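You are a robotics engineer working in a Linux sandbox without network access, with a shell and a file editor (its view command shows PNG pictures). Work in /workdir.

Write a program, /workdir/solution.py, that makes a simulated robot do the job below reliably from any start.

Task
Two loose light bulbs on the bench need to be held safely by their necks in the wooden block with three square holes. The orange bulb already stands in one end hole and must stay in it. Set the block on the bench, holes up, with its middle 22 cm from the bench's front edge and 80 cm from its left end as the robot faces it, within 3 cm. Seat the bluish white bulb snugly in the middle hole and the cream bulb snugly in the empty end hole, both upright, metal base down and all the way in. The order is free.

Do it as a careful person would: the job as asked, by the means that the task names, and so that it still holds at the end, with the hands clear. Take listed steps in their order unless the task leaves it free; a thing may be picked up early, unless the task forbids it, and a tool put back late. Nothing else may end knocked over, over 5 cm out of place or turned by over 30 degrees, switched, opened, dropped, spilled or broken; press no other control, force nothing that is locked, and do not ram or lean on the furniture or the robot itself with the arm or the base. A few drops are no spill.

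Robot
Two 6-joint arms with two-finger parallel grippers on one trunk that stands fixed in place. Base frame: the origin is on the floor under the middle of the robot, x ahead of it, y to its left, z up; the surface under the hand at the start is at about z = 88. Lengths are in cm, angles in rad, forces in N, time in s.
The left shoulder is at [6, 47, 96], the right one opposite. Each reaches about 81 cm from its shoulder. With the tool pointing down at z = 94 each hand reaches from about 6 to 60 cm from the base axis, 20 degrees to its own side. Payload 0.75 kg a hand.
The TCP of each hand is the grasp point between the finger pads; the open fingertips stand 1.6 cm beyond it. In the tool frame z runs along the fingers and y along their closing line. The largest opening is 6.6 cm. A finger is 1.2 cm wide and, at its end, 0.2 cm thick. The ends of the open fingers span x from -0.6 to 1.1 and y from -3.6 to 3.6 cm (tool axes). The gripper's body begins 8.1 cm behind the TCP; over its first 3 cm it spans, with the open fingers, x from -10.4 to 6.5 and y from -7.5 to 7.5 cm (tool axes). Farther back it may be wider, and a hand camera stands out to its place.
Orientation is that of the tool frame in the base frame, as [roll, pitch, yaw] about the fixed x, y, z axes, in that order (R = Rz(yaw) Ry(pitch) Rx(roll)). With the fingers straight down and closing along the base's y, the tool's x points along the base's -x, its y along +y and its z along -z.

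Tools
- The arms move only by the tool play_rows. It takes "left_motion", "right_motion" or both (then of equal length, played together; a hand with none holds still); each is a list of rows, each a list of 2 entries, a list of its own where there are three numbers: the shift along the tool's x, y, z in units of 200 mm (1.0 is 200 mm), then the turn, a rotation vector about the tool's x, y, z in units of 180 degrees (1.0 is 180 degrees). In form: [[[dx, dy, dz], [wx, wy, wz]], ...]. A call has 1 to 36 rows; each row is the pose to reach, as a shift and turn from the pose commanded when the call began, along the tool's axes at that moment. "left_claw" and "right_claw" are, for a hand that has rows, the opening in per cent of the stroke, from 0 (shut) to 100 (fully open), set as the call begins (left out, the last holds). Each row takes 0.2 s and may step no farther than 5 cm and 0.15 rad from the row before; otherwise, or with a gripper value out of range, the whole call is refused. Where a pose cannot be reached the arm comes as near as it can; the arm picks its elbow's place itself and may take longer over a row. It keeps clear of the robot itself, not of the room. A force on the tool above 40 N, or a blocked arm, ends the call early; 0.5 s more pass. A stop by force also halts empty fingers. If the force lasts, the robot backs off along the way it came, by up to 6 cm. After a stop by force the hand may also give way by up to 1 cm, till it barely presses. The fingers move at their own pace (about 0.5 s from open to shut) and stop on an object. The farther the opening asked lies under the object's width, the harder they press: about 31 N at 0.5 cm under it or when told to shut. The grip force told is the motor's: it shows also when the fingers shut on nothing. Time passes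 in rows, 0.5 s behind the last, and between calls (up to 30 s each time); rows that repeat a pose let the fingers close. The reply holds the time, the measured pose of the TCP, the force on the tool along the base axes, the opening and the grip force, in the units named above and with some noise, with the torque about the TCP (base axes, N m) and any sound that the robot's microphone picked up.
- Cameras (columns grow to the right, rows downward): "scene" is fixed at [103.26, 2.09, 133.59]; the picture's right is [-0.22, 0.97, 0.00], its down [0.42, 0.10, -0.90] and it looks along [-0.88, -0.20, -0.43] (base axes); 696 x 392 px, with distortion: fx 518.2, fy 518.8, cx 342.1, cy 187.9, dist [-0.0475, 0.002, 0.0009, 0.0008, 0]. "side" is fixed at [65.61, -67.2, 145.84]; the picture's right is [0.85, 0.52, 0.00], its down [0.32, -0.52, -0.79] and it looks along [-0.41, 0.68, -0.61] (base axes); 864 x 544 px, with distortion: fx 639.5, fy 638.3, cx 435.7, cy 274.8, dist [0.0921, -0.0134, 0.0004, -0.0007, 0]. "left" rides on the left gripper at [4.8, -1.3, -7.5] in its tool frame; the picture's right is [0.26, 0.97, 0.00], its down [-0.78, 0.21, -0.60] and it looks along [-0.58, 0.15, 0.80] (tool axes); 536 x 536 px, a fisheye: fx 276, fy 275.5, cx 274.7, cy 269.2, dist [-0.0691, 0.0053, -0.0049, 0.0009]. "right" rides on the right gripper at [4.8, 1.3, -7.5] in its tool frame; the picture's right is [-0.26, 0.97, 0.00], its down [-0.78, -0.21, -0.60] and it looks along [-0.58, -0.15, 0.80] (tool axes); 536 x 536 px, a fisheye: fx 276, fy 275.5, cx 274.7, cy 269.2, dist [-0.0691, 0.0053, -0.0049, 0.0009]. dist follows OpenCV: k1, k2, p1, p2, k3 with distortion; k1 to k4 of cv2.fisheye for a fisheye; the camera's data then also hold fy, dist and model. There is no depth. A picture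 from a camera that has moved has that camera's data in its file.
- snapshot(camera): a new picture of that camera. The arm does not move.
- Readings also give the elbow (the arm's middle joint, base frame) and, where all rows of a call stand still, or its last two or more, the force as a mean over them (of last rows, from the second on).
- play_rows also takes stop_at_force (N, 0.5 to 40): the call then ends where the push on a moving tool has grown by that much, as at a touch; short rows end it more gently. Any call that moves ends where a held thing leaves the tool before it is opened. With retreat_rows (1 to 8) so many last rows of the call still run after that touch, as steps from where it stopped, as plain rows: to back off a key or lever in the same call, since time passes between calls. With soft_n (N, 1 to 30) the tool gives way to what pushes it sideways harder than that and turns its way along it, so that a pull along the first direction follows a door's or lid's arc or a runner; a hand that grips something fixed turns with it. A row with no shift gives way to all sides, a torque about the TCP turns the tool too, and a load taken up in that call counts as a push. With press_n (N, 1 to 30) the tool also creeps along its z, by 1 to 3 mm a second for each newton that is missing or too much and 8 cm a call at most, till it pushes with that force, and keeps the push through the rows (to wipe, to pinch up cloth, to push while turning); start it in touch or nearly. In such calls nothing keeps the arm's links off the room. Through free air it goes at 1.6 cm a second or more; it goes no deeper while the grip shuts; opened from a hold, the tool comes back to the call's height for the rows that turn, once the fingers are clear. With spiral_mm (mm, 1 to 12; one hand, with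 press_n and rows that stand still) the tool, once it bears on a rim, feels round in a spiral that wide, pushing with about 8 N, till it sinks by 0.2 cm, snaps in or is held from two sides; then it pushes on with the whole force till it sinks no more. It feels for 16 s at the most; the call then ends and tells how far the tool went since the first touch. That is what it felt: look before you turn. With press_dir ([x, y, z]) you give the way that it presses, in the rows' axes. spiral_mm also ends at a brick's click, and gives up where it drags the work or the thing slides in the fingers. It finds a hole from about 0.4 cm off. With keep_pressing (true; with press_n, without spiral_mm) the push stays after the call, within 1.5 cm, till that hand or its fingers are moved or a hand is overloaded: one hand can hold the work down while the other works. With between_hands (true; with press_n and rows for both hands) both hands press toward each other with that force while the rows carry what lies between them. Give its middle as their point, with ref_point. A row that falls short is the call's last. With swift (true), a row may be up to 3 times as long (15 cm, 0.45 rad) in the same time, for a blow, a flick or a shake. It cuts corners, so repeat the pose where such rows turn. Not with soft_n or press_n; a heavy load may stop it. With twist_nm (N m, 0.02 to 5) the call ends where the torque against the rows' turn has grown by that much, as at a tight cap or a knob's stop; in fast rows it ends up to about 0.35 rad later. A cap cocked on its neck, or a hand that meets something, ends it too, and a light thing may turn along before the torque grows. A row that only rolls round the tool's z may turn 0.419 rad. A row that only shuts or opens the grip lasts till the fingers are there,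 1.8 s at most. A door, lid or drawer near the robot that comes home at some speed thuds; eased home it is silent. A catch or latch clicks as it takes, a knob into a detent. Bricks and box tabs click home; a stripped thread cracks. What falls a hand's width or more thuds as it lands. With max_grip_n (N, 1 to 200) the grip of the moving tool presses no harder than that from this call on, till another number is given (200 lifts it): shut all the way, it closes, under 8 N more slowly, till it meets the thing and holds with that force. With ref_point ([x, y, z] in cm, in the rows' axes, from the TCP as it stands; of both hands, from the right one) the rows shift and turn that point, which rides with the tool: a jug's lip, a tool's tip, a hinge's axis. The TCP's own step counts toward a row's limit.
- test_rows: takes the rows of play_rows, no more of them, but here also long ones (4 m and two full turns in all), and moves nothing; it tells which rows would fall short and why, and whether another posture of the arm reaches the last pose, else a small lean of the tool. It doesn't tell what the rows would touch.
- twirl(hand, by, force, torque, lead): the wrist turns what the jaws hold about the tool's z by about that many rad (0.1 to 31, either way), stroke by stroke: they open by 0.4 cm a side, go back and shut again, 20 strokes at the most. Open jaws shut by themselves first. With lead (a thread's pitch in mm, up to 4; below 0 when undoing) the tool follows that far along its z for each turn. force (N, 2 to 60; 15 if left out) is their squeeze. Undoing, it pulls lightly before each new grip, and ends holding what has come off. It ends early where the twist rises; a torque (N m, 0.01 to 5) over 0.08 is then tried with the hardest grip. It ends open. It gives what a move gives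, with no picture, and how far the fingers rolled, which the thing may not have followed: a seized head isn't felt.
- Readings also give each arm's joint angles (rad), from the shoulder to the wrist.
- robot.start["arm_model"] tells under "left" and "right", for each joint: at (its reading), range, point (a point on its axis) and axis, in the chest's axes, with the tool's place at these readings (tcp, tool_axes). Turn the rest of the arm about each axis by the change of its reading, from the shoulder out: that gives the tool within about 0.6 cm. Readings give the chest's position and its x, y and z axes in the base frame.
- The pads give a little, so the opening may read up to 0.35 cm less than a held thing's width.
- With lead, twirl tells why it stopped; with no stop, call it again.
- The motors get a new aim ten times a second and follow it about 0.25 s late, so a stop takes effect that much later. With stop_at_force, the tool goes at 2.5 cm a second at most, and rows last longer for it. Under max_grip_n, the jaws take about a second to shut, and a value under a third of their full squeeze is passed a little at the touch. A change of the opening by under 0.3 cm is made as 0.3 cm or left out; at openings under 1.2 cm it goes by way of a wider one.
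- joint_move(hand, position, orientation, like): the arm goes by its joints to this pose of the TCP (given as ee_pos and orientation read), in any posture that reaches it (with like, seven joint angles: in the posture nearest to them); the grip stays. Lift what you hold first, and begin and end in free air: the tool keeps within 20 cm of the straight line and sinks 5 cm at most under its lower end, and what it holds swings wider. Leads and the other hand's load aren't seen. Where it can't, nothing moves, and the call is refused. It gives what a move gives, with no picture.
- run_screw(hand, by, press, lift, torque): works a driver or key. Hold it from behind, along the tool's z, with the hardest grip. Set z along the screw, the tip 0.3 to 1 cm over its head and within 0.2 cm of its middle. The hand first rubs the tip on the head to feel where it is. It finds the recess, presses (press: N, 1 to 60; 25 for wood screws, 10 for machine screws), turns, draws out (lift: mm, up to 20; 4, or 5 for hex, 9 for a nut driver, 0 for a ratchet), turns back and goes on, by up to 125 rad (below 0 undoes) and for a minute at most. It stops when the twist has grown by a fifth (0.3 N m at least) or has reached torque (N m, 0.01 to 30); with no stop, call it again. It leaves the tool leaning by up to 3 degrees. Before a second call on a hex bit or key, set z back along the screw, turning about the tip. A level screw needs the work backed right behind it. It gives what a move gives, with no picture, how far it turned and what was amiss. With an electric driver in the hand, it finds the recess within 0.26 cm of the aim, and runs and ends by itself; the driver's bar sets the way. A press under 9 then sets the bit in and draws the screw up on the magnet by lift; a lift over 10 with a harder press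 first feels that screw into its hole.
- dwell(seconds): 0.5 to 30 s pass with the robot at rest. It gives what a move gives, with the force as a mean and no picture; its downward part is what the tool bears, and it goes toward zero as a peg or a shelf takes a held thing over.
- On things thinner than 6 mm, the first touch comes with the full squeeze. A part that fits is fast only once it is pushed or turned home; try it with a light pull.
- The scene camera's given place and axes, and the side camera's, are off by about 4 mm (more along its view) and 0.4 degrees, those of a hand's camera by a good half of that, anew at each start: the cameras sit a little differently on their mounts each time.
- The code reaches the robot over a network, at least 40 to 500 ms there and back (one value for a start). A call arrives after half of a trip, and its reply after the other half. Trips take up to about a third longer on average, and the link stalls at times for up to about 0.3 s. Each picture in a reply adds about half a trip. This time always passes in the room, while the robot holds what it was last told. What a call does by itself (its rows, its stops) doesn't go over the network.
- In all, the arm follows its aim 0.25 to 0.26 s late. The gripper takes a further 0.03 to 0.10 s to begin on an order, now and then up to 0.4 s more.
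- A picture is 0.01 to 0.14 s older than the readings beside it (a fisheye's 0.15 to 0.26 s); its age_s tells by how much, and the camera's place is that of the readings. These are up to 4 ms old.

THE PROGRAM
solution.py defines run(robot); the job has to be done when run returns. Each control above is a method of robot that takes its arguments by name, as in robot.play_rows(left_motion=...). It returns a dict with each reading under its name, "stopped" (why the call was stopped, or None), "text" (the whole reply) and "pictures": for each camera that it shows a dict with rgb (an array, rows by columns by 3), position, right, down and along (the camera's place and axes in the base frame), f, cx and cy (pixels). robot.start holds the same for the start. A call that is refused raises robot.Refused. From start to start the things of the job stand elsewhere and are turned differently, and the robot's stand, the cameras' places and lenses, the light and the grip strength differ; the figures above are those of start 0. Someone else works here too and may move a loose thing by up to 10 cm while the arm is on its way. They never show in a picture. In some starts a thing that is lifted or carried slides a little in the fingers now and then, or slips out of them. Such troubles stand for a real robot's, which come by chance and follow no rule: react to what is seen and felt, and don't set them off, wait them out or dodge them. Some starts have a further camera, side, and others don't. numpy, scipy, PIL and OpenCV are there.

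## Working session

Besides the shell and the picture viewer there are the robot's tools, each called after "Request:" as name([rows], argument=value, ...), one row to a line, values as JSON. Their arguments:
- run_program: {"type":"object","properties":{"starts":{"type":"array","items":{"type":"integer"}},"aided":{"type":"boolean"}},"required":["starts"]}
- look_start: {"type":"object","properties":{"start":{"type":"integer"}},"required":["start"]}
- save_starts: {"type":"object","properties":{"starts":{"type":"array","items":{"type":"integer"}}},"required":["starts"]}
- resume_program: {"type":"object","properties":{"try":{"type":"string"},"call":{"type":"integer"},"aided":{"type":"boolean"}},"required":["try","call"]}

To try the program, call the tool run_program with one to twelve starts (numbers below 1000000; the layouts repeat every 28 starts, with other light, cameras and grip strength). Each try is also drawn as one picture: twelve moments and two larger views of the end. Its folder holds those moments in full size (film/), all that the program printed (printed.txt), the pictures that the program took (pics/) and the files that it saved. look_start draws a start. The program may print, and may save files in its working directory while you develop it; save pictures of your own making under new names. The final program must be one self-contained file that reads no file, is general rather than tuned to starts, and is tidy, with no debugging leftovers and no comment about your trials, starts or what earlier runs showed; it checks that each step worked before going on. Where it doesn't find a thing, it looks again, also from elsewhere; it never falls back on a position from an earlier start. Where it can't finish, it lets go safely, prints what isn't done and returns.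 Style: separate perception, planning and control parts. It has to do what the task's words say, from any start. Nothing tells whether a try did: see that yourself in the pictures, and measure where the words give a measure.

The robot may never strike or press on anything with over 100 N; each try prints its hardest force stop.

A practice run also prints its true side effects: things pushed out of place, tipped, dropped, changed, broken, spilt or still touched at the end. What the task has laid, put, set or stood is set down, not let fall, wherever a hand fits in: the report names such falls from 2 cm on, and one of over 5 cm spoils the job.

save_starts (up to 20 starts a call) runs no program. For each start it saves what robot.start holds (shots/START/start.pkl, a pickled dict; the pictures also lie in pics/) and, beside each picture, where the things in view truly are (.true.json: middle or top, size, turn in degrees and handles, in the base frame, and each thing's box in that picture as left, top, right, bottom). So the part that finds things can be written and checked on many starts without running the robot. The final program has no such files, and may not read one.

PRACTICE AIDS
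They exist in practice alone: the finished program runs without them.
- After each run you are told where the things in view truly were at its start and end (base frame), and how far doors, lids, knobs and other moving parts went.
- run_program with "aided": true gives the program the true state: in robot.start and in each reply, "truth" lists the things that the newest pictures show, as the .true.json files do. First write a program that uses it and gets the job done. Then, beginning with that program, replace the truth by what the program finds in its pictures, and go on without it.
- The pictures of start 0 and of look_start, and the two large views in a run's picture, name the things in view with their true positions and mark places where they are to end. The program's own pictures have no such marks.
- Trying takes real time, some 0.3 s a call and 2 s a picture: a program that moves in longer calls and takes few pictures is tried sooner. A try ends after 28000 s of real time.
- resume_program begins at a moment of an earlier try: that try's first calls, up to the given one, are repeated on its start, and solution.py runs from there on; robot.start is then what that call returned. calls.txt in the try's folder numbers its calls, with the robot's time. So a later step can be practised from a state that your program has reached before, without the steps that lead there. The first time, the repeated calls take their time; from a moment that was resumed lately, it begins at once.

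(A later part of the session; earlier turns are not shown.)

```bash
cd /workdir; cat parts/b_vision.py
```

```text
# ======================================================================================
# Perception: pictures
# ======================================================================================

FISHEYE_FIELD = 1.05
CHANNEL_WEIGHTS = np.array([1.0, 1.5, 2.5], np.float32)
FINGER_HULL = np.array([  # x, y beyond the pad, z in the tool's frame
    [-0.6, -0.1, 2.0], [0.9, -0.1, 2.0], [-0.6, 0.5, 2.0], [0.9, 0.5, 2.0],
    [-2.4, 0.1, -5.5], [3.2, 0.1, -5.5], [-2.4, 2.9, -4.5], [3.2, 2.9, -4.5]])
FINGER_SILHOUETTES = np.array([  # of the open finger nearer to the camera, and of the other
    [[-0.94, 3.48, -3.0], [-0.46, 3.48, 2.25], [0.67, 3.48, 2.2], [2.46, 3.48, -3.0]],
    [[-1.42, -3.48, -3.0], [-0.36, -3.48, 2.04], [0.7, -3.48, 2.04], [2.25, -3.48, -3.0]]])


class View:
    """A picture with its camera. Its channels are brightness, warmth (red less blue) and
    greenness, all relative to the bench top, which takes out the light and the colour cast."""

    def __init__(self, picture, tool=None, opening=FULL_OPENING, mount_error=np.zeros(3)):
        axes = np.column_stack([picture[key] for key in ("right", "down", "along")])
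        self.told = Pose(picture["position"], Rotation.from_matrix(axes).as_matrix())
        if tool is not None:
            self.told = self.told.shifted(tool.R @ mount_error)
        self.pose = self.told
        self.tool = tool
        self.focal = np.array([picture["f"], picture.get("fy", picture["f"])], float)
        self.centre = np.array([picture["cx"], picture["cy"]], float)
        self.dist = np.array(picture.get("dist", np.zeros(5)), float)
        self.fisheye = picture.get("model") == "fisheye"
        rgb = np.asarray(picture["rgb"], np.float32)
        self.free = self._free_pixels(rgb.shape[:2], opening)
        red, green, blue = cv2.split(rgb / self._bench_colour(rgb))
        self.image = cv2.merge([(red + green + blue) / 3, red - blue, green - (red + blue) / 2])
        slope = ndimage.gaussian_filter1d(cv2.blur(self.image, (1, 5))[::5], 1.0, axis=1, order=1)
        self.grain = np.percentile(norm(slope * CHANNEL_WEIGHTS)[self.free[::5] > 0], 35) + 0.0005

    def lens(self, points):
        """Pixels of points that are given in the camera's frame; far off where out of sight."""
        x, y, z = np.moveaxis(points, -1, 0)
        radius = np.maximum(np.hypot(x, y), 1e-9)
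        angle = np.arctan2(radius, z)
        if self.fisheye:
            scale = angle * np.polyval([*self.dist[3::-1], 1], angle ** 2) / radius
            flat = np.stack([x * scale, y * scale], -1)
        else:
            k1, k2, p1, p2, k3 = self.dist
            a, b = x / np.maximum(z, 1e-6), y / np.maximum(z, 1e-6)
            r2 = a * a + b * b
            scale = np.polyval([k3, k2, k1, 1], np.minimum(r2, 4))
            flat = np.stack([a * scale + 2 * p1 * a * b + p2 * (r2 + 2 * a * a),
                             b * scale + 2 * p2 * a * b + p1 * (r2 + 2 * b * b)], -1)
        in_front = angle < (1.5 if self.fisheye else 1.0)
        return np.where(in_front[..., None], flat * self.focal + self.centre, -1e4)

    def project(self, points):
        return self.lens(self.pose.local(points))

    def sees(self, pixels):
        return sample(self.free, pixels) > 0.99

    def true_tool(self):
        """Where the tool truly is, going by the camera's fitted pose."""
        return self.pose @ self.told.inverse() @ self.tool

    def _free_pixels(self, shape, opening):
        """1 where the picture shows the room, 0 on its border and on the fingers."""
        free = np.zeros(shape, np.float32)
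        free[2:-2, 2:-2] = 1
        if self.fisheye:
            rim = self.lens(np.array([np.sin(FISHEYE_FIELD), 0, np.cos(FISHEYE_FIELD)]))
            rows, columns = np.indices(shape)
            free *= np.hypot(columns - self.centre[0], rows - self.centre[1]) < rim[0] - self.centre[0]
        if self.tool is not None:
            a, b = np.triu_indices(len(FINGER_HULL), 1)
            wires = np.linspace(FINGER_HULL[a], FINGER_HULL[b], 12).reshape(-1, 3)
            for side in (-1, 1):
                pixels = self.project(self.tool.place((wires + [0, opening / 2, 0]) * [1, side, 1]))
                cv2.fillConvexPoly(free, cv2.convexHull(pixels[pixels[:, 0] > -1e3].astype(np.int32)), 0)
        return free

    def _bench_colour(self, rgb):
        """The colour of the bright, grey stretches at the bench's level in front of the robot."""
        pixels = self.project(level_grid((24, 64), (-60, 90), 0.7, BENCH_Z).reshape(-1, 3))
        pixels = pixels[self.sees(pixels)]
        if len(pixels) < 20:
            return np.full(3, 175, np.float32)
        colours = sample(rgb, pixels)
        greyness = colours.sum(1) * (1 - 2.5 * np.ptp(colours, axis=1) / (colours.max(1) + 1))
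        return np.median(colours[greyness >= np.percentile(greyness, 55)], axis=0) + 1


def sample(image, pixels):
    """The image's values at any array of pixel positions; 0 outside the image."""
    pixels = np.asarray(pixels, np.float32)
    flat = pixels.reshape(-1, 2)
    padded = np.pad(flat, ((0, 512 - len(flat) % 512), (0, 0))).reshape(-1, 512, 2)
    values = cv2.remap(image, padded, None, cv2.INTER_LINEAR)
    return values.reshape(-1, *image.shape[2:])[:len(flat)].reshape(pixels.shape[:-1] + image.shape[2:])


def level_grid(x_span, y_span, step, z):
    x, y = np.meshgrid(np.arange(*x_span, step), np.arange(*y_span, step), indexing="ij")
    return np.stack([x, y, np.full(x.shape, z)], -1)


def woodiness(colours):
    """From 0 for the bench and the white bulbs to 1 for wood, lit or shaded."""
    return np.clip((colours[..., 1] / (colours[..., 0] + 0.03) - 0.2) / 0.25, 0, 1)


# ======================================================================================
# Perception: outlines of the things, and fitting them to a picture's edges
# ======================================================================================

ANY_EDGE, WOOD_EDGE, BRIGHT_EDGE, DARK_LINE = range(4)


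@dataclass
class Outline:
    """Points on a thing's visible edges, the directions along and across each edge, and what each
    looks like. The direction across points to the wooden or brighter side."""
    points: np.ndarray
    along: np.ndarray
    across: np.ndarray
    kinds: np.ndarray

    def __getitem__(self, chosen):
        return Outline(*(column[chosen] for column in vars(self).values()))

    def __add__(self, other):
        return Outline(*map(np.concatenate, zip(vars(self).values(), vars(other).values())))


def hit_block(block, eye, rays):
    """How far each ray runs till it meets the block; infinite where it misses."""
    start, heading = block.local(eye), rays @ block.R + 1e-12
    planes = (BLOCK_BOXES[None] - start) / heading[:, None, None]
    enter, leave = planes.min(2).max(2), planes.max(2).min(2)
    return np.where((enter < leave) & (enter > 0), enter, np.inf).min(1)


def hit_balls(balls, eye, rays):
    """How far each ray runs till it meets one of the balls; infinite where it misses."""
    offsets = balls[:, :3] - eye
    along = rays @ offsets.T
    depth = balls[:, 3] ** 2 - (norm(offsets) ** 2 - along ** 2)
    reached = np.where((depth > 0) & (along > 0), along - np.sqrt(np.abs(depth)), np.inf)
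    return reached.min(1, initial=np.inf)


def block_outline(block, eye):
    """The block's silhouette, and the rims of the collars' bright tops."""
    points = block.place(BLOCK_EDGES[0])
    distance = norm(points - eye)
    along = BLOCK_EDGES[1] @ block.R.T
    across = unit(np.cross(points - eye, along))
    wood, top, met = [], [], []
    for side in (1, -1):
        rays = unit(points + side * 0.08 * across - eye)
        reach = hit_block(block, eye, rays)
        wood.append(np.isfinite(reach))
        reach = np.where(wood[-1], reach, 1e3)
        top.append(np.abs(block.local(eye + rays * reach[:, None])[:, 2] - BLOCK_HEIGHT) < 1e-3)
        met.append(reach - distance)
    silhouette = wood[0] != wood[1]
    visible = (np.abs(np.minimum(*met)) < 0.45) & (silhouette | (top[0] != top[1]))
    sign = np.where(np.where(silhouette, wood[0], top[0]), 1.0, -1.0)
    return Outline(points, along, across * sign[:, None], np.where(silhouette, WOOD_EDGE, BRIGHT_EDGE))[visible]


def bulb_outline(bulb, eye):
    """A bulb's silhouette and the dark ring above its base."""
    here = bulb.local(eye)
    range_, height = max(np.hypot(*here[:2]), 1e-6), here[2] + GLOBE_HEIGHT
    facing = azimuth_of(here)

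    def on_wall(heights, radii, angles):
        out = np.column_stack([np.cos(facing + angles), np.sin(facing + angles), 0 * angles])
        return out * np.c_[radii] + np.outer(heights - GLOBE_HEIGHT, UP), out

    to_eye = unit(here)
    angles = np.linspace(0, 2 * np.pi, 48, endpoint=False)
    out = np.column_stack([np.cos(angles), np.sin(angles), 0 * angles]) @ turn_onto(UP, to_eye).T
    upper = PROFILE[PROFILE[:, 0] > 5]
    skin = on_wall(*np.repeat(upper, 60, 0).T, np.tile(np.linspace(-np.pi, np.pi, 60), len(upper)))[0]
    flat = (skin - here) / np.maximum((here - skin) @ to_eye, 0.1)[:, None]
    nearness = np.exp(400 * (flat @ out.T - (flat @ out.T).max(0)) * norm(here) / 10)
    globe = nearness.T @ skin / nearness.sum(0)[:, None]
    on_globe = globe[:, 2] > -1.6
    globe = globe[on_globe]
    parts = [(globe, out[on_globe])]

    heights = np.r_[np.linspace(0.5, BASE_LENGTH - 0.3, 7), np.linspace(BASE_LENGTH + 0.4, 6.2, 12)]
    on_neck = heights > BASE_LENGTH
    radii = np.where(on_neck, np.interp(heights, *PROFILE.T), BASE_RADIUS)
    slopes = on_neck * (np.interp(heights + 0.1, *PROFILE.T) - np.interp(heights - 0.1, *PROFILE.T)) / 0.2
    cosine = (radii + slopes * (height - heights)) / range_
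    grazed = np.abs(cosine) < 1
    for side in (1, -1):
        wall, out = on_wall(heights[grazed], radii[grazed], side * np.arccos(cosine[grazed]))
        parts.append((wall, out - np.outer(slopes[grazed], UP)))

    arc = np.linspace(-1.1, 1.1, 10)
    for level_, radius, angles in ((FOOT_CHAMFER, FOOT_RADIUS, arc + np.pi * (height < 0)),
                                   (BASE_LENGTH, BASE_RADIUS, arc)):
        rim, out = on_wall(np.full(10, level_), np.full(10, radius), angles)
        parts.append((rim, np.cross(rim - here, np.cross(UP, out))))

    points, across = (np.concatenate(column) for column in zip(*parts))
    index = np.arange(len(points))
    kinds = np.where(index >= len(points) - 10, DARK_LINE, ANY_EDGE)
    balls, rays = bulb_balls(Pose([0, 0, 0])), unit(points - here)
    globe_reach = hit_balls(balls[:1] - [0, 0, 0, 0.1], here, rays)
    hidden = np.where(index < len(globe), np.isfinite(hit_balls(balls[1:], here, rays)),
                      np.where(kinds == DARK_LINE, globe_reach < norm(points - here), np.isfinite(globe_reach)))
    along = unit(np.cross(rays, across))
    return Outline(bulb.place(points), along @ bulb.R.T, unit(across) @ bulb.R.T, kinds)[~hidden]


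def polygon_outline(frame, corners, normal, counts):
    """Edges from corner to corner in a plane, brighter on the left as seen against its normal."""
    sides = list(zip(corners, corners[1:], counts))
    points = np.concatenate([np.linspace(a, b, count + 2)[1:-1] for a, b, count in sides])
    along = np.concatenate([np.tile(unit(b - a), (count, 1)) for a, b, count in sides])
    return Outline(frame.place(points), along @ frame.R.T, np.cross(normal, along) @ frame.R.T,
                   np.full(len(points), BRIGHT_EDGE))


def front_outline(front, _eye):
    """A stretch of the bench top's front edge; the frame's x points onto the bench."""
    return polygon_outline(front, np.array([[0, 35, 0], [0, -35, 0]]), UP, [90])


def corner_outline(corner, _eye):
    """The bench top's left end and front edge, near the corner between them."""
    return polygon_outline(corner, np.array([[22, 0, 0], [0, 0, 0], [0, -22, 0]]), UP, [45, 45])


def fingers_outline(tool, eye):
    """The dark, open fingers as the camera on their hand sees them."""
    side = [1, np.sign(tool.local(eye)[1]), 1]
    near, far = (polygon_outline(tool, corners * side, [0, -1, 0], [12, 6, 12]) for corners in FINGER_SILHOUETTES)
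    return near + far


OUTLINE_OF = {"block": block_outline, "front": front_outline, "corner": corner_outline,
              "fingers": fingers_outline, **dict.fromkeys(HOLE_OF, bulb_outline)}


def visible_outline(view, name, things):
    """The part of a thing's outline that neither the fingers nor the other things hide."""
    eye = view.pose.p
    outline = OUTLINE_OF[name](things[name], eye)
    outline = outline[view.sees(view.project(outline.points))]
    rays, distance = unit(outline.points - eye), norm(outline.points - eye)
    clear = np.ones(len(rays), bool)
    for other, pose in things.items():
        if other == "block" != name:
            clear &= hit_block(pose, eye, rays) > distance - 0.1
        elif other in HOLE_OF and other != name:
            clear &= hit_balls(bulb_balls(pose) + [0, 0, 0, 0.2], eye, rays) > distance
    return outline[clear]


def pixel_normals(view, outline):
    """The outline's pixels, and the unit normals of its edges in the picture."""
    pixels = view.project(outline.points)
    normals = unit(view.project(outline.points + 0.01 * outline.along) - pixels)[:, ::-1] * [1, -1]
    side = np.sum(normals * (view.project(outline.points + 0.01 * outline.across) - pixels), 1)
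    return pixels, normals * np.where(side < 0, -1, 1)[:, None]


def find_edges(view, pixels, normals, kinds, reach):
    """For each outline point: how far along its normal the picture's edge lies, and how clear it is."""
    offsets = np.arange(-reach - 4, reach + 5, dtype=float)
    lines = pixels[:, None] + offsets[:, None] * normals[:, None]
    sideways = (normals[:, ::-1] * [1, -1])[:, None]
    band = np.array([sample(view.image, lines + k * sideways) for k in (-2, -1, 0, 1, 2)])
    profile = band.mean(0)
    slope = ndimage.gaussian_filter1d(profile, 1.0, axis=1, order=1)
    side_slope = ndimage.gaussian_filter1d((band[3:].sum(0) - band[:2].sum(0)) / 6, 1.0, axis=1)
    parallel = norm(side_slope * CHANNEL_WEIGHTS) < 0.45 * norm(slope * CHANNEL_WEIGHTS) + view.grain
    trough = ndimage.gaussian_filter1d(profile[..., 0], 1.2, axis=1, order=2)
    wood_gain = ndimage.gaussian_filter1d(woodiness(profile), 2.0, axis=1, order=1)
    strength = np.choose(kinds[:, None], [
        (norm(slope * CHANNEL_WEIGHTS) - view.grain) / (3.5 * view.grain),
        (slope[..., 1] - 0.5 * slope[..., 0]) * (wood_gain > 0.04) / 0.04,
        slope[..., 0] / 0.025,
        trough / 0.012])
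    before, peak, after = strength[:, 3:-5], strength[:, 4:-4], strength[:, 5:-3]
    usable = ndimage.minimum_filter1d(view.sees(lines), 5, axis=1) & (parallel | (kinds[:, None] == DARK_LINE))
    is_edge = (peak >= before) & (peak > after) & (peak > 0.3) & usable[:, 4:-4]
    clearness = np.where(is_edge, peak / (1 + np.abs(peak)), 0)
    best = np.argmax(clearness * np.exp(-0.5 * (offsets[4:-4] / reach) ** 2), 1)
    before, peak, after, clearness = (a[np.arange(len(best)), best] for a in (before, peak, after, clearness))
    return best - reach + 0.5 * (after - before) / np.maximum(2 * peak - before - after, 1e-6) * (clearness > 0), clearness


def edge_terms(view, name, things, reach):
    """What the picture's edges ask of a thing: its outline's points, how each point's pixel moves
    across its edge with the point, and each edge's offset and clearness."""
    outline = visible_outline(view, name, things)
    if not len(outline.points):
        return np.zeros((0, 3)), np.zeros((0, 3)), np.zeros(0), np.zeros(0)
    pixels, normals = pixel_normals(view, outline)
    offsets, clearness = find_edges(view, pixels, normals, outline.kinds, reach)
    moved = view.project(outline.points[:, None] + 0.01 * np.eye(3)) - pixels[:, None]
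    return outline.points, np.sum(moved * normals[:, None], 2) / 0.01, offsets, clearness


def fit(view, things, spreads, reaches=(6, 4, 3, 3)):
    """Move the things named in spreads, and the "camera" if named, till the outlines lie on the
    picture's edges. spreads gives each one's uncertainty in shift and turn, which holds it back.
    Returns the fitted things; the view's pose is changed in place."""
    names = list(spreads)
    poses = {**things, "camera": view.pose}
    priors = dict(poses)
    stiffness = 1 / np.concatenate([spreads[name] for name in names]) ** 2
    for reach in reaches:
        current = {name: poses[name] for name in things}
        rows, offsets, weights = [], [], []
        for name in (name for name in names if name != "camera"):
            points, gradient, offset, clearness = edge_terms(view, name, current, reach)
            row = np.zeros((len(points), len(names), 6))
            for moved, sign in ((name, 1), ("camera", -1)):
                if moved in names:
                    row[:, names.index(moved)] = sign * np.hstack([gradient, np.cross(points - poses[moved].p, gradient)])
            rows.append(row.reshape(len(points), 6 * len(names)))
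            offsets.append(offset)
            weights.append(clearness)
        rows, offsets, weights = np.concatenate(rows), np.concatenate(offsets), np.concatenate(weights)
        drift = np.concatenate([poses[name] - priors[name] for name in names])
        step = np.zeros(len(drift))
        for tolerance in (reach, reach * 0.5, reach * 0.35, reach * 0.35):
            trust = weights / (1 + ((offsets - rows @ step) / tolerance) ** 2) / (1.2 + 0.3 * reach) ** 2
            step = np.linalg.solve((rows.T * trust) @ rows + np.diag(stiffness),
                                   (rows.T * trust) @ offsets - stiffness * drift)
        for name, change in zip(names, step.reshape(-1, 6)):
            poses[name] = poses[name] + change
        view.pose = poses["camera"]
    return {name: poses[name] for name in things}


def support(view, name, things):
    """The share of a thing's visible outline that lies on edges, and the number of its points."""
    points, gradient, offsets, clearness = edge_terms(view, name, things, 5)
    tolerance = 0.9 + 0.07 * norm(gradient)
    return (np.mean((np.abs(offsets) < tolerance) & (clearness > 0)) if len(points) else 0.0), len(points)


def spread(shift, height, lean, yaw):
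    return np.array([shift, shift, height, lean, lean, yaw])


def mount_error_of(picture, tool):
    """How far a hand's camera sits from its told place, in the tool's frame, going by the open fingers."""
    view = View(picture)
    seen = fit(view, {"fingers": tool}, {"fingers": spread(0.25, 0.25, 1e-4, 1e-4)}, (16, 12, 8, 5, 3, 3))
    return -tool.local(seen["fingers"].p) if support(view, "fingers", seen)[0] > 0.7 else np.zeros(3)
```

```bash
cd /workdir; cat parts/c_detect.py parts/d_world.py
```

```text
# ======================================================================================
# Perception: finding things of which nothing is known yet
# ======================================================================================

WORK_AREA = np.array([[12.0, -65.0], [85.0, 65.0]])
RING = 9
GOOD_SUPPORT = 0.6
HAND_SIGHT = 50.0
GLASS = {  # the least and the most warmth and greenness
    "bluish": np.array([[-0.06, -0.04], [0.05, -0.006]]),
    "cream": np.array([[0.06, -0.025], [0.3, 0.03]]),
    "orange": np.array([[0.42, 0.015], [1.1, 0.12]])}


def ring_scores(image, free):
    """For each pixel, how well the edges around it follow a circle of RING pixels."""
    smooth = cv2.GaussianBlur(image * CHANNEL_WEIGHTS, (0, 0), 0.7)
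    dx, dy = (cv2.Sobel(smooth, cv2.CV_32F, *order) / 8 for order in ((1, 0), (0, 1)))
    xx, yy, xy = (dx * dx).sum(2), (dy * dy).sum(2), (dx * dy).sum(2)
    weight = cv2.erode(free, np.ones((3, 3))) / (np.maximum(xx + yy, 0.8 * cv2.blur(xx + yy, (5, 5))) + 0.008 ** 2)
    y, x = np.mgrid[-RING - 2:RING + 3, -RING - 2:RING + 3].astype(np.float32)
    ring, angle = np.exp(-0.5 * ((np.hypot(x, y) - RING) / 0.6) ** 2), 2 * np.arctan2(y, x)
    ring = ring * (ring > 0.01) / ring.sum()
    score = (cv2.filter2D((xx - yy) * weight, -1, ring * np.cos(angle))
             + cv2.filter2D(2 * xy * weight, -1, ring * np.sin(angle)))
    return score / np.maximum(cv2.blur(free, ring.shape), 0.7)


def globe_candidates(view, count=4):
    """Names and centres of round things of a globe's size and colour just over the bench.
    They are sought in a stereographic copy of the picture, where every ball is a circle."""
    scale = 2 * view.focal[0]
    half = np.array(view.free.shape[::-1]) * (0.6 if view.fisheye else 0.5)
    a, b = np.meshgrid(*(np.arange(-int(h), int(h)) / scale for h in half))
    pixels = view.lens(np.stack([2 * a, 2 * b, 1 - a * a - b * b], -1))
    image, free = sample(view.image, pixels), sample(view.free, pixels)
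    found = []
    for radius in 11 * 1.055 ** np.arange(40 if view.fisheye else 26):
        small, small_free = (cv2.resize(layer, None, fx=RING / radius, fy=RING / radius, interpolation=cv2.INTER_AREA)
                             for layer in (image, free))
        score = ring_scores(small, small_free)
        rows, columns = np.nonzero((score > 0.3) & (score == cv2.dilate(score, np.ones((5, 5)))))
        middle = ((np.column_stack([columns, rows]) + 0.5) * radius / RING - 0.5 - half.astype(int)) / scale
        near, far = (2 * np.arctan(norm(middle) + side * radius / scale) for side in (-1, 1))
        off_axis = (near + far)[:, None] / 2
        rays = np.hstack([unit(middle) * np.sin(off_axis), np.cos(off_axis)])
        found += zip(score[rows, columns], view.pose.place(rays * GLOBE / np.sin((far - near)[:, None] / 2)))
    globes, eye = [], view.pose.p
    for _, centre in sorted(found, key=lambda entry: -entry[0]):
        distance = norm(centre - eye)
        if (LYING_HEIGHT - height_slack(view, centre) < centre[2] - BENCH_Z < GLOBE_HEIGHT + height_slack(view, centre)
                and np.all((WORK_AREA[0] < centre[:2]) & (centre[:2] < WORK_AREA[1]))
                and (distance < HAND_SIGHT or not view.fisheye)
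                and not any(norm(np.cross(unit(other - eye), centre - eye)) < 0.8
                            and abs(norm(other - eye) / distance - 1) < 0.13 for _, other in globes)):
            name = glass_colour(view, Pose(centre))
            if name and sum(name == other for other, _ in globes) < count:
                globes.append((name, centre))
    return globes


def height_slack(view, centre):
    return 2.0 + 0.12 * (view.pose.p[2] - centre[2])


def glass_colour(view, bulb):
    """The name of the bulb's colour; None where its upper part is no smooth glass of such a colour."""
    disc = level_grid((-0.78, 0.79), (-0.78, 0.79), 0.13, 0).reshape(-1, 3)
    disc = disc[norm(disc) < 0.78]
    skin = (disc + np.outer(np.sqrt(1 - norm(disc) ** 2), UP)) @ turn_onto(UP, unit(view.pose.p - bulb.p)).T
    pixels = view.project(bulb.p + GLOBE * skin)
    shown = view.sees(pixels) & (skin @ bulb.z > -0.4)
    if shown.sum() < 20:
        return None
    skin, colours = skin[shown], sample(view.image, pixels[shown])
    shading = np.hstack([skin, skin ** 2, skin * np.roll(skin, 1, 1)])
    roughness = np.abs(colours[:, 0] - shading @ np.linalg.lstsq(shading, colours[:, 0], rcond=None)[0])
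    brightness, *tint = np.median(colours, 0) + 1e-6
    if brightness < 0.6 or np.percentile(roughness, 85) > 0.09 * brightness:
        return None
    return next((name for name, (low, high) in GLASS.items()
                 if np.all((low * brightness < tint) & (tint < high * brightness))), None)


def at_height(view, point, height):
    """The point moved along its line of sight to this height over the bench."""
    eye = view.pose.p
    return eye + (point - eye) * np.clip((BENCH_Z + height - eye[2]) / (point[2] - eye[2] - 1e-9), 0.8, 1.25)


def lying_guesses(view, centre):
    """The two ways of lying with the globe here in which the neck's sides best follow edges."""
    azimuths = np.arange(0, 360, 6) * DEG
    axes = np.cos(LYING_LEAN) * UP - np.sin(LYING_LEAN) * np.array([level(azimuth) for azimuth in azimuths])
    heights = np.linspace(0.5, 5.5, 8)
    sideways = unit(np.cross(axes, centre - view.pose.p))[:, None, None] * np.array([-1, 1])[:, None, None]
    points = (centre + axes[:, None, None] * (heights - GLOBE_HEIGHT)[:, None]
              + sideways * np.interp(heights, *PROFILE.T)[:, None])
    along, across = (np.broadcast_to(a, points.shape).reshape(-1, 3) for a in (axes[:, None, None], sideways))
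    sides = Outline(points.reshape(-1, 3), along, across, np.full(len(along), ANY_EDGE))
    offsets, clearness = find_edges(view, *pixel_normals(view, sides), sides.kinds, 5)
    pixels_per_cm = view.focal[0] / norm(centre - view.pose.p)
    score = (clearness / (1 + (offsets / (0.2 * pixels_per_cm)) ** 2)).reshape(len(axes), -1).sum(1)
    score *= score == ndimage.maximum_filter1d(score, 7, mode="wrap")
    return [Pose(centre, lying_bulb(0, 0, azimuths[k]).R) for k in np.argsort(-score)[:2]]


def bulbs_at(view, name, centre, block):
    """The standing or lying bulbs that explain a globe, each with its merit."""
    def near(height):
        return abs(centre[2] - BENCH_Z - height) < height_slack(view, centre)

    def start(height):
        return centre if view.fisheye else at_height(view, centre, height)

    guesses = [Pose(start(GLOBE_HEIGHT))] if near(GLOBE_HEIGHT) else []
    if name == "orange":
        block = Pose(start(GLOBE_HEIGHT) - [0, 0, PLATE + GLOBE_HEIGHT])
    elif near(LYING_HEIGHT):
        guesses += lying_guesses(view, start(LYING_HEIGHT))
    for guess in guesses:
        things = {name: guess} if block is None else {name: guess, "block": block}
        things = fit(view, things, {name: spread(2.0, 1.5 if view.fisheye else 0.5, 3 * DEG, 6 * DEG)}, (8, 5, 3, 3))
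        share, count = support(view, name, things)
        if share > GOOD_SUPPORT and count >= (55 if guess.lean else 28) and glass_colour(view, things[name]) == name:
            yield count * (share - 0.5), name, things[name]


def find_bulbs(view, block=None):
    """The bulbs in the picture, by name."""
    found = [entry for name, centre in globe_candidates(view) for entry in bulbs_at(view, name, centre, block)]
    return {name: bulb for _, name, bulb in sorted(found, key=lambda entry: entry[0])}


def find_block(view, bulbs):
    """The block, as the stretch of wood that leads away from under the orange bulb."""
    anchor = at_height(view, bulbs["orange"].p, PLATE + GLOBE_HEIGHT)
    spots = np.array([[x + a, b, BLOCK_HEIGHT] for x in HOLE_OF.values()
                      for a in (-2.2, 0, 2.2) for b in (-2.2, 0, 2.2)])
    guesses = [on_bench(*(anchor - HOLE_OF["orange"] * level(yaw))[:2], yaw) for yaw in np.arange(0, 360, 3) * DEG]
    pixels = view.project(np.array([guess.place(spots) for guess in guesses]))
    wood = np.sum((woodiness(sample(view.image, pixels)) - 0.5) * view.sees(pixels), 1)
    guess = guesses[np.argmax(ndimage.gaussian_filter1d(wood, 1.5, mode="wrap"))]
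    things = fit(view, {**bulbs, "block": guess}, {"block": spread(1.5, 1.0, 3 * DEG, 8 * DEG)},
                 (20, 14, 10, 7, 5, 3, 3) if view.fisheye else (10, 7, 5, 3, 3))
    share, count = support(view, "block", things)
    return things["block"] if share > GOOD_SUPPORT and count >= 80 else None


def find_bench_edge(view, name, x_span, y_span):
    """The "front" or "corner" of the bench top, where its colour ends on the bench's level."""
    shape = OUTLINE_OF[name](Pose([0, 0, 0]), None)[::3]
    places = level_grid(x_span, y_span, 0.8, BENCH_Z).reshape(-1, 1, 3)
    steps = []
    for side in (1, -1):
        pixels = view.project(places + shape.points + 1.2 * side * shape.across)
        brightness, warmth, greenness = np.moveaxis(sample(view.image, pixels), -1, 0)
        benchlike = (np.abs(brightness - 1) < 0.35) & (np.abs(warmth) < 0.08) & (np.abs(greenness) < 0.05)
        steps.append(np.where(view.sees(pixels), side * (benchlike - 0.5), np.nan))
    guess = Pose(places[np.argmax(np.nansum(steps[0] + steps[1], 1)), 0])
    things = fit(view, {name: guess}, {name: spread(2.0, 1e-3, 1e-4, 4 * DEG)}, (20, 14, 10, 7, 5, 3))
    share, count = support(view, name, things)
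    return things[name] if share > 0.45 and count >= 40 else None


# ======================================================================================
# Perception: keeping track of the things and of the hands' true places
# ======================================================================================

THINGS = ("block", *HOLE_OF)
ROUGH, FINE = 2.0, 0.35
SHORT_SEARCH, LONG_SEARCH = (8, 5, 3, 3), (24, 18, 13, 9, 6, 4, 3, 3)
CLEAR_SUPPORT = 0.85


def at_rest(name, pose, block, doubt):
    """The nearest pose in which the thing can rest, and how far it may be from that."""
    x, y, _ = pose.p
    if name == "block":
        return on_bench(x, y, pose.yaw), spread(doubt, 0.02, 0.1 * DEG, 4 * DEG * doubt)
    if abs(pose.lean - LYING_LEAN) < 14 * DEG:
        return lying_bulb(x, y, azimuth_of(-pose.z)), spread(doubt, 0.25, 3 * DEG, 10 * DEG)
    if pose.lean > 10 * DEG:
        return pose, spread(doubt, doubt, 8 * DEG, 8 * DEG)
    for seat in () if block is None else (seated_bulb(block, hole) for hole in HOLE_OF):
        if norm(seat.p[:2] - (x, y)) < 2.6:
            return seat, spread(doubt, 0.15, 1.5 * DEG, 1e-3)
    return standing_bulb(x, y), spread(doubt, 0.03, 0.2 * DEG, 1e-3)


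class World:
    """Where the things are believed to be, and how far each hand is from its readings."""

    def __init__(self):
        self.things, self.doubt, self.missing = {}, {}, set(THINGS)
        self.grip = None
        self.shift = {hand: np.zeros(3) for hand in HANDS}
        self.twist = {hand: np.eye(3) for hand in HANDS}
        self.checked_at = dict.fromkeys(HANDS)

    def true_tool(self, hand, told):
        return Pose(told.p + self.shift[hand], told.R @ self.twist[hand])

    def told_tool(self, hand, true):
        return Pose(true.p - self.shift[hand], true.R @ self.twist[hand].T)

    def carry(self, told):
        """Move the held thing along with the hand."""
        pose = self.true_tool(self.grip.hand, told) @ self.grip.in_hand
        if self.grip.name == "block":
            self.things = with_block_at(self.things, on_bench(*pose.p[:2], pose.yaw))
        else:
            self.things[self.grip.name] = pose

    def settle(self):
        """Take it that whatever was held has come to rest."""
        self._adopt(self.things)

    def aim(self, view, camera):
        """Give a hand's view its corrected pose."""
        view.pose = view.told
        if camera in HANDS:
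            view.pose = self.true_tool(camera, view.tool) @ view.tool.inverse() @ view.told

    def update(self, view, camera):
        """Take in a picture, and return the names of the things that it shows."""
        held = [self.grip.name] if self.grip and self.grip.name != "block" else []
        things, shares = self._track(view, camera, self.things, self.doubt, held)
        unclear = {name for name in THINGS if name not in held and shares.get(name, (name not in self.missing,))[0] < GOOD_SUPPORT}
        if unclear:
            found = self._detect(view, things, unclear)
            if found:
                doubt = {**self.doubt, **dict.fromkeys(found, ROUGH)}
                things, shares = self._track(view, camera, {**self.things, **found}, doubt, held)
                self.doubt.update({name: ROUGH for name in found if shares.get(name, (0,))[0] >= GOOD_SUPPORT})
        seen = {name for name, (share, _) in shares.items() if share >= GOOD_SUPPORT}
        self._adopt({name: things[name] for name in seen})
        self.missing -= seen
        if camera in HANDS:
            self.missing |= {name for name, (share, count) in shares.items() if share < 0.35 and count >= 60}
            self.doubt.update({name: FINE for name in seen if norm(things[name].p - view.pose.p) < 35})
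            if seen:
                true = view.true_tool()
                self.shift[camera], self.twist[camera] = true.p - view.tool.p, view.tool.R.T @ true.R
                self.checked_at[camera] = view.tool
            if self.grip and self.grip.hand == camera:
                seen |= self._measure_grip(view, seen)
        return seen

    def _adopt(self, fitted):
        if "block" in fitted:
            block = at_rest("block", fitted["block"], None, 0)[0]
            self.things = with_block_at(self.things, block) if "block" in self.things else {**self.things, "block": block}
        for name, pose in without(fitted, "block").items():
            self.things[name] = at_rest(name, pose, self.things.get("block"), 0)[0]

    def _camera_spread(self, view, camera):
        if camera not in HANDS:
            return spread(0.45, 0.45, 0.45 * DEG, 0.45 * DEG)
        if self.checked_at[camera] is None:
            return spread(0.4, 0.8, 3 * DEG, 3 * DEG)
        step = view.tool - self.checked_at[camera]
        moved = min(norm(step[:3]) / 25 + norm(step[3:]), 1)
        return spread(0.2 + 0.4 * moved, 0.2 + 0.4 * moved, (0.6 + 1.4 * moved) * DEG, (0.6 + 1.4 * moved) * DEG)

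    def _track(self, view, camera, things, doubt, held):
        """Fit the camera and the things in view together. Returns the things, and for those in view
        the share of their outline that the picture supports and the outline's number of points."""
        rests = {name: at_rest(name, pose, things.get("block"), doubt[name]) for name, pose in without(things, *held).items()}
        priors = {**things, **{name: pose for name, (pose, _) in rests.items()}}

        def in_view(poses):
            return [name for name in rests if (not view.fisheye or norm(poses[name].p - view.pose.p) < HAND_SIGHT)
                    and len(visible_outline(view, name, poses).points) >= (50 if name == "block" else 28)]

        def attempt(names, reaches):
            self.aim(view, camera)
            spreads = {"camera": self._camera_spread(view, camera), **{name: rests[name][1] for name in names}}
            poses = fit(view, priors, spreads, reaches) if names else priors
            shares = {name: support(view, name, poses) for name in in_view(poses)}
            merit = sum(count * max(share - 0.45, 0) for share, count in shares.values())
            return merit, view.pose, poses, shares

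        self.aim(view, camera)
        names = in_view(priors)
        tries = [attempt(names, SHORT_SEARCH)]
        if any(share < CLEAR_SUPPORT for share, _ in tries[0][3].values()):
            tries.append(attempt(names, LONG_SEARCH if view.fisheye else LONG_SEARCH[2:]))
            shares = max(tries, key=lambda result: result[0])[3]
            supported = [name for name in names if shares.get(name, (0,))[0] >= GOOD_SUPPORT]
            if supported != names:
                tries = [result for result in tries if supported] + [attempt(supported, LONG_SEARCH[2:])]
        _, view.pose, poses, shares = max(tries, key=lambda result: result[0])
        return poses, shares

    def _detect(self, view, things, unclear):
        bulbs = find_bulbs(view, None if "block" in unclear else things["block"])
        found = {name: pose if pose.lean > 10 * DEG else Pose(at_height(view, pose.p, GLOBE_HEIGHT + PLATE * (name == "orange")))
                 for name, pose in bulbs.items() if name in unclear}
        if "block" in unclear and "orange" in bulbs:
            block = find_block(view, bulbs)
            found.update({"block": block} if block else {})
        return found

    def _measure_grip(self, view, seen):
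        """Find how the held thing sits in the hand; returns its name if the picture shows that."""
        name, to_tool = self.grip.name, view.true_tool().inverse()
        if name == "block":
            self.grip.in_hand = to_tool @ self.things["block"]
            return set()
        camera, view.pose = view.pose, to_tool @ view.pose
        others = {other: to_tool @ self.things[other] for other in seen & {"block"}}
        best_share, best = GOOD_SUPPORT, None
        for slide, swing in itertools.product((0, 0.7, -0.7), np.array([0, 7, -7, 16, -16, 28, -28]) * DEG):
            guess = self.grip.in_hand + np.r_[-slide * self.grip.in_hand.z, 0, swing, 0]
            things = fit(view, {**others, name: guess}, {name: np.array([0.35, 0.15, 0.35, 2 * DEG, 4 * DEG, 2 * DEG])},
                         LONG_SEARCH[2:])
            share, count = support(view, name, things)
            if count >= 30 and share > best_share + 0.03:
                best_share, best = share, things[name]
            if best_share > CLEAR_SUPPORT:
                break
        view.pose = camera
        self.grip.in_hand = best or self.grip.in_hand
        self.carry(view.tool)
        return {name} if best else set()
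```

```bash
cd /workdir; cat parts/e_plan.py
```

```text
# ======================================================================================
# Planning: what an arm reaches and what a hand touches
# ======================================================================================

EASY_REACH, WORKING_REACH, FULL_REACH = 49.0, 56.5, 59.5
WRIST_PITCH_RANGE, FOREARM_ROLL_LIMIT, WRIST_ROLL_LIMIT = (0.3, 2.1), 2.1, 2.95
TOOL_IN_WRIST = np.array([[0, 0, 1], [0, 1, 0], [-1, 0, 0]])
HAND_BODY = np.array([  # rail, camera, bracket and wrist: low and high corner, one side of y
    [[-3.2, 0, -10.5], [3.2, 7.7, -7.5]], [[3.0, 0, -9.5], [6.5, 2.6, -6.8]],
    [[-10.8, 0, -15.0], [-3.0, 2.8, -7.5]], [[-3.5, 0, -23.0], [3.5, 4.0, -10.5]]])
LEAST_GAP, LEAST_HEIGHT = 0.4, 0.3


class Arm:
    """An arm's kinematics. A posture is the wrist's azimuth, radius and height from the shoulder,
    and the angles of the three wrist joints."""

    def __init__(self, model, chest):
        points = np.array(model["point"], float)
        self.shoulder = chest.place(points[1])
        self.upper_arm, self.forearm = norm(points[3] - points[1]), norm(points[5] - points[3])
        self.hand = norm(model["tcp"] - points[5])

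    def _forearm_axes(self, azimuth, radius, height):
        span = np.hypot(radius, height)
        bend = np.arccos(np.clip((self.forearm ** 2 + span ** 2 - self.upper_arm ** 2) / (2 * self.forearm * span), -1, 1))
        return Rotation.from_euler("ZY", np.column_stack([azimuth, bend - np.arctan2(height, radius)])).as_matrix()

    def postures(self, tools):
        x, y, height = (tools.backed(self.hand).p - self.shoulder).reshape(-1, 3).T
        wrist = np.arctan2(y, x), np.hypot(x, y), height
        m = self._forearm_axes(*wrist).swapaxes(1, 2) @ tools.R.reshape(-1, 3, 3) @ TOOL_IN_WRIST.T
        angles = np.arctan2(m[:, 1, 0], -m[:, 2, 0]), np.arccos(np.clip(m[:, 0, 0], -1, 1)), np.arctan2(m[:, 0, 1], m[:, 0, 2])
        return np.column_stack(wrist + angles).reshape(tools.p.shape[:-1] + (6,))

    def tools(self, postures):
        azimuth, radius, height = postures[:, :3].T
        wrist = self.shoulder + np.column_stack([radius * np.cos(azimuth), radius * np.sin(azimuth), height])
        joints = Rotation.from_euler("XYX", postures[:, 3:]).as_matrix()
        return Pose(wrist, self._forearm_axes(azimuth, radius, height) @ joints @ TOOL_IN_WRIST).backed(-self.hand)

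    def strain(self, tools, reach=WORKING_REACH):
        """0 for an easy pose, more for a stretched or twisted arm, infinite beyond its limits."""
        _, radius, height, forearm_roll, pitch, wrist_roll = np.moveaxis(self.postures(tools), -1, 0)
        span = np.hypot(radius, height)
        possible = ((span < reach) & (radius > 13) & (WRIST_PITCH_RANGE[0] < pitch) & (pitch < WRIST_PITCH_RANGE[1])
                    & (np.abs(forearm_roll) < FOREARM_ROLL_LIMIT) & (np.abs(wrist_roll) < WRIST_ROLL_LIMIT))
        return np.where(possible, (np.maximum(span - EASY_REACH, 0) / 7) ** 2 + 0.1 * forearm_roll ** 2
                        + 0.03 * wrist_roll ** 2 + 2 * np.maximum(0.6 - pitch, 0), np.inf)

    def can_follow(self, tools):
        """Whether the arm can go along these close poses without a joint flipping over."""
        postures = self.postures(tools)
        reach = max(FULL_REACH, norm(postures[0, 1:3]) + 0.3)
        smooth = np.all(np.abs(np.diff(postures[:, 3:], axis=0)) < 0.7)
        return smooth and np.all(np.isfinite(self.strain(tools, reach))[3:])


def pointing(azimuth, tilt):
    """The tool's orientation with level jaws, the fingers tilted from straight down towards an
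    azimuth and the camera under them."""
    angles = np.stack(np.broadcast_arrays(azimuth, np.pi - tilt), -1)
    return Rotation.from_euler("ZY", angles.reshape(-1, 2)).as_matrix().reshape(angles.shape[:-1] + (3, 3))


@cache
def hand_boxes(opening):
    cuts = [1.9, 0.6, -0.8, -2.2, -3.6, -5.2, -7.5]
    slices = []
    for front, rear in zip(cuts, cuts[1:]):
        depth = min(1.6 - (front + rear) / 2, 7.0)
        slices.append([[-0.6 - 0.2 * depth, opening / 2, rear], [0.9 + 0.3 * depth, opening / 2 + 0.35 + 0.33 * depth, front]])
    return np.concatenate([slices, HAND_BODY])


def hand_height(tools, opening=FULL_OPENING):
    """How far the hand's lowest point is over the bench."""
    up = tools.R[..., 2, :].copy()
    up[..., 1] = -np.abs(up[..., 1])
    return tools.p[..., 2] - BENCH_Z + (hand_boxes(opening) * up[..., None, None, :]).min(-2).sum(-1).min(-1)


def hand_gap(tools, balls, opening=FULL_OPENING):
    """The least distance between the hand and the balls."""
    centres = tools.local(balls[:, :3])[..., None, :]
    centres[..., 1] = np.abs(centres[..., 1])
    low, high = hand_boxes(opening).swapaxes(0, 1)
    outside = np.maximum(np.maximum(low - centres, centres - high), 0)
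    return (np.sqrt(np.einsum("...i,...i", outside, outside).min(-1)) - balls[:, 3]).min(-1, initial=np.inf)


def ball_gap(moving, balls):
    """The least distance between each set of moving balls and the other balls."""
    distances = norm(moving[..., None, :3] - balls[:, :3]) - moving[..., 3:] - balls[:, 3]
    return distances.min((-1, -2), initial=np.inf)


def tightness(gap, least, ample):
    """0 for an ample gap, up to 1.5 for the least one, infinite below it."""
    return np.where(gap < least, np.inf, 1.5 * np.maximum((ample - gap) / (ample - least), 0) ** 2)


def awkwardness(arm, sweeps, balls):
    """The cost of each row of tool poses: how strained the arm is and how near the hand comes to things."""
    cost = arm.strain(sweeps).max(-1)
    cost[hand_height(sweeps).min(-1) < LEAST_HEIGHT] = np.inf
    possible = np.isfinite(cost)
    cost[possible] += tightness(hand_gap(sweeps[possible], balls).min(-1), LEAST_GAP, 2.0)
    return cost


# ======================================================================================
# Planning: routes
# ======================================================================================

CLEAR_HEIGHT = PLATE + PROFILE[-1, 0] + 2.5


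def route_gap(tools, things, in_hand):
    """How near the hand, and the bulb in it, come to the things and the bench at each pose."""
    balls = balls_of(things)
    gap = np.minimum(hand_gap(tools, balls), hand_height(tools) + 1.5)
    if in_hand is not None:
        bulb = bulb_balls(tools @ in_hand)
        gap = np.min([gap, ball_gap(bulb, balls) + 0.7, (bulb[..., 2] - bulb[..., 3]).min(-1) - BENCH_Z + 1.5], 0)
    return gap


def route_choices(arm, start, end, in_hand):
    """Ways between two poses: a bulb is carried as low as it can be, an empty hand over everything."""
    def at_least(pose, height):
        lowest = hand_height(pose) if in_hand is None else (pose @ in_hand).p[2] - GLOBE_HEIGHT - BENCH_Z
        return pose.shifted(UP * max(height - lowest, 0))

    if in_hand is None and norm(end.p - start.p) < 8:
        yield [start, end]
    low = [] if in_hand is None else [1.2, BLOCK_HEIGHT + 1.2]
    for height in low + [CLEAR_HEIGHT + extra for extra in (0, 4, 8, 13)]:
        a, b = at_least(start, height), at_least(end, height)
        if in_hand is not None and height < BLOCK_HEIGHT:
            b = end.shifted(UP * (a.p[2] - end.p[2]))
            for step in (-7 * level(azimuth_of(end.z)), 7 * unit(a.p - b.p)):
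                if norm(a.p - b.p) > 12:
                    yield [start, a, b.shifted(step), at_least(end, height).shifted(step), end]
        b = at_least(end, height)
        yield [start, a, b, end]
        swing = arm.tools(np.linspace(arm.postures(a), arm.postures(b), 9))
        yield [start, a, *(swing[k] for k in range(1, 8)), b, end]
        if height in low:
            for distance, azimuth in itertools.product((6, 12), np.arange(0, 360, 45) * DEG):
                yield [start, a, (a + (b - a) / 2).shifted(distance * level(azimuth)), b, end]


def plan_route(arm, start, end, things, in_hand=None):
    """The waypoints of the first way that keeps well clear of the things, else of the clearest."""
    wanted = min(2.2, route_gap(stacked([start, end]), things, in_hand).min() - 0.15)
    best_gap, best = min(wanted - 0.3, LEAST_GAP), None
    for waypoints in route_choices(arm, start, end, in_hand):
        tools = along_path(waypoints, 1.5, 0.12)
        gap = route_gap(tools, things, in_hand).min() if arm.can_follow(tools) else -np.inf
        if gap >= wanted:
            return waypoints
        if gap > best_gap:
            best_gap, best = gap, waypoints
    return best


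def in_legs(waypoints, length=13.0):
    """A path cut into legs, between which there is time for a look."""
    poses = along_path(waypoints, 1.0, 0.1)
    count = len(poses.p)
    return [[poses[k] for k in leg] for leg in np.array_split(np.arange(1, count), int(count / length) + 1)]


def hovering(tool):
    """The pose raised till the hand is over all things."""
    return tool.shifted(np.maximum(CLEAR_HEIGHT - hand_height(tool), 0)[..., None] * UP)


def parking_pose(arm):
    heading = -np.sign(arm.shoulder[1]) * 10 * DEG
    return Pose(arm.shoulder + 28 * level(heading) + 16 * UP, pointing(heading, 15 * DEG))


def look_pose(arm, point, distance, tilt):
    """A pose high over all things from which the hand's camera sees a point; None if there is none."""
    heading = azimuth_of(point - arm.shoulder)
    tilts = tilt + np.array([0, 10, -10, 20, 30]) * DEG
    tools = hovering(Pose(point, pointing(heading, tilts)).backed(distance))
    cost = arm.strain(tools) + np.abs(tilts - tilt)
    return tools[np.argmin(cost)] if np.isfinite(cost.min()) else None


# ======================================================================================
# Planning: the steps of the job
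# ======================================================================================

GOAL_FROM_FRONT, GOAL_FROM_LEFT, GOAL_TOLERANCE = 22.0, 80.0, 1.3
GLOBE_IN_TOOL = np.array([0.2, 0.0, -0.2])
BULB_TILTS = np.array([45, 35, 55, 62]) * DEG
BLOCK_TILTS = np.array([35, 44, 51]) * DEG
HEADINGS = Pose(np.zeros(3), turn(np.outer(np.arange(0, 360, 6) * DEG, UP)))
BACK_OFF = 7.0
SEAT_COST, STAND_COST, DRAG_COST = 2.0, 3.2, 2.0


@dataclass
class Step:
    """Take a thing with the tool at one pose and bring it by way of a path to the last pose in it."""
    cost: float
    hand: str
    name: str
    take: Pose
    path: list


def goal_of(front, corner):
    """The block's place, with x pointing away from the bench's front edge."""
    leftward = unit(corner.p - front.p)
    inward = np.cross(leftward, UP)
    return on_bench(*(corner.p + GOAL_FROM_FRONT * inward - GOAL_FROM_LEFT * leftward)[:2], azimuth_of(inward))


def undone(things, goal):
    """The names of the things that are not yet where they belong."""
    return ([name for name in HOLE_OF if not is_seated(things, name)]
            + ["block"] * int(norm(things["block"].p - goal.p) > GOAL_TOLERANCE))


def bulb_in_hand(tilt):
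    return Pose(GLOBE_IN_TOOL, pointing(0, tilt).T)


def easiest_hold(arm, bulb, in_hand, others):
    """The cost and the tool's pose of the best way round a bulb's axis to take or leave it."""
    tools = bulb @ HEADINGS @ in_hand.inverse()
    sweeps = stacked([tools, tools.backed(BACK_OFF / 2), tools.backed(BACK_OFF), tools.backed(BACK_OFF).shifted(4 * UP),
                      tools.shifted(3.5 * UP)])
    sweeps = Pose(sweeps.p.swapaxes(0, 1), sweeps.R.swapaxes(0, 1))
    cost = awkwardness(arm, sweeps, balls_of(others)) + 4 * np.abs(tools.R[:, 2, 1])
    return cost.min(), tools[np.argmin(cost)]


def block_holds():
    """The tool's poses in the block's frame that grip a collar from outside."""
    return stacked([Pose([x, 0, BLOCK_HEIGHT] - 1.2 * level(azimuth), pointing(azimuth, tilt))
                    for x in HOLE_OF.values() for azimuth in np.arange(4) * np.pi / 2 for tilt in BLOCK_TILTS])


class Planner:
    """Searches for the cheapest series of steps that seats the bulbs and brings the block to the goal.
    Where reach or room is short, it takes the block or a bulb to some other place first."""

    def __init__(self, arms, goal):
        self.arms, self.goal = arms, goal
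        self.holds = block_holds()

    def plan(self, things, grip=None):
        order = itertools.count()
        queue, visited = [(0, next(order), 0, things, [], None)], set()
        while queue and len(visited) < 150:
            _, _, cost, things, steps, make_step = heapq.heappop(queue)
            key = tuple(np.round([[*pose.p, pose.R[0, 0] * 10] for pose in things.values()]).ravel())
            held = grip if not steps and make_step is None else None
            if key in visited:
                continue
            if make_step is not None:
                step = make_step()
                choices = [(step.cost, things, steps + [step], None)] if step else []
            elif held or undone(things, self.goal):
                visited.add(key if not held else ())
                choices = [(least, after, steps, make) for least, after, make in self._choices(things, held)]
            else:
                return steps
            for extra, after, so_far, make in choices:
                estimate = cost + extra + 1.25 * SEAT_COST * len(undone(after, self.goal))
                heapq.heappush(queue, (estimate, next(order), cost + extra * (make is None), after, so_far, make))
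        return None

    def _choices(self, things, grip):
        """Each next step's least cost, the things after it, and a function that works it out."""
        for name in [grip.name] if grip else [name for name in HOLE_OF if not is_seated(things, name)]:
            grips = cache(partial(self._grips, things, name, grip))
            places = [(SEAT_COST, seated_bulb(things["block"], name))]
            places += [(STAND_COST, place) for place in self._spare_places(without(things, name))]
            for cost, place in places:
                yield cost, {**things, name: place}, partial(self._carry, things, name, grips, place, cost)
        if not grip:
            for block in self._block_places(things["block"]):
                yield DRAG_COST, with_block_at(things, block), partial(self._drag, things, block)

    def _spare_places(self, others):
        for x, y in itertools.product((-12, -6, 0), range(-36, 30, 8)):
            place = standing_bulb(self.goal.p[0] + x, y)
            if ball_gap(bulb_balls(place), balls_of(others)) > 3:
                yield place

    def _block_places(self, block):
        lengthwise = self.goal.yaw + np.pi / 2 * np.sign(wrapped(block.yaw - self.goal.yaw))
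        places = [(*self.goal.p[:2], lengthwise + twist * DEG) for twist in (0, -15, 15)]
        places += [(self.goal.p[0] + x, y, lengthwise + twist * DEG)
                   for x, y, twist in itertools.product((-10, -4), range(-15, 20, 8), (0, -20))]
        return [on_bench(*place) for place in places if norm(place[:2] - block.p[:2]) > GOAL_TOLERANCE]

    def _grips(self, things, name, grip):
        """The ways to take a bulb, each as its cost, the grip and the tool's pose."""
        if grip:
            return [(0, grip, None)]
        ways = []
        for (hand, arm), tilt in itertools.product(self.arms.items(), BULB_TILTS):
            cost, tool = easiest_hold(arm, things[name], bulb_in_hand(tilt), without(things, name))
            if np.isfinite(cost):
                ways.append((cost + 0.6 * abs(tilt - BULB_TILTS[0]), Grip(hand, name, bulb_in_hand(tilt)), tool))
        return ways

    def _carry(self, things, name, grips, place, base_cost):
        steps = []
        for take_cost, grip, take in grips():
            cost, leave = easiest_hold(self.arms[grip.hand], place, grip.in_hand, without(things, name))
            cost += base_cost + take_cost + 0.005 * norm(place.p - things[name].p)
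            steps.append(Step(cost, grip.hand, name, take, [leave @ grip.in_hand]))
        return min((step for step in steps if np.isfinite(step.cost)), key=lambda step: step.cost, default=None)

    def _block_paths(self, start, end):
        """Paths that first draw the block out from the other things at the back of the bench."""
        clear_x = self.goal.p[0] + 3
        for x in sorted({min(start.p[0], clear_x), end.p[0], self.goal.p[0] - 8}, reverse=True):
            drawn = start.shifted([x - start.p[0], 0, 0])
            yield [start, drawn, end]
            if abs(x - end.p[0]) > 2:
                yield [start, drawn, end.shifted([x - end.p[0], 0, 0]), end]

    def _drag(self, things, end):
        start = things["block"]
        riders = {name: start.inverse() @ pose for name, pose in things.items() if name == "block" or is_seated(things, name)}
        loose = balls_of(without(things, *riders))
        own = balls_of(riders)
        steps = []
        for hand, arm in self.arms.items():
            reached = np.isfinite(arm.strain(start @ self.holds) + arm.strain(end @ self.holds))
            for k in np.flatnonzero(reached):
                hold = self.holds[k]
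                entry = stacked([hold.backed(BACK_OFF * share) for share in (0, 0.5, 1)])
                gripped = (own[:, 2] < BLOCK_HEIGHT) & (np.abs(own[:, 0] - hold.p[0]) < 4)
                hold_cost = 0.5 * tightness(hand_gap(entry, own[~gripped]).min(), LEAST_GAP, 2.0)
                for path in self._block_paths(start, end) if np.isfinite(hold_cost) else ():
                    blocks = along_path(path, 3.0, 0.15)
                    sweep = joined([start @ entry, blocks @ hold, end @ entry])
                    cost = (DRAG_COST + hold_cost + awkwardness(arm, sweep[None], loose)[0]
                            + tightness(ball_gap(placed_balls(blocks, own), loose).min(), 1.0, 3.0)
                            + 0.015 * norm(np.diff(blocks.p, axis=0)).sum() + 0.5 * abs(wrapped(end.yaw - start.yaw)))
                    steps.append(Step(cost, hand, "block", start @ hold, path[1:]))
        return min((step for step in steps if np.isfinite(step.cost)), key=lambda step: step.cost, default=None)
```

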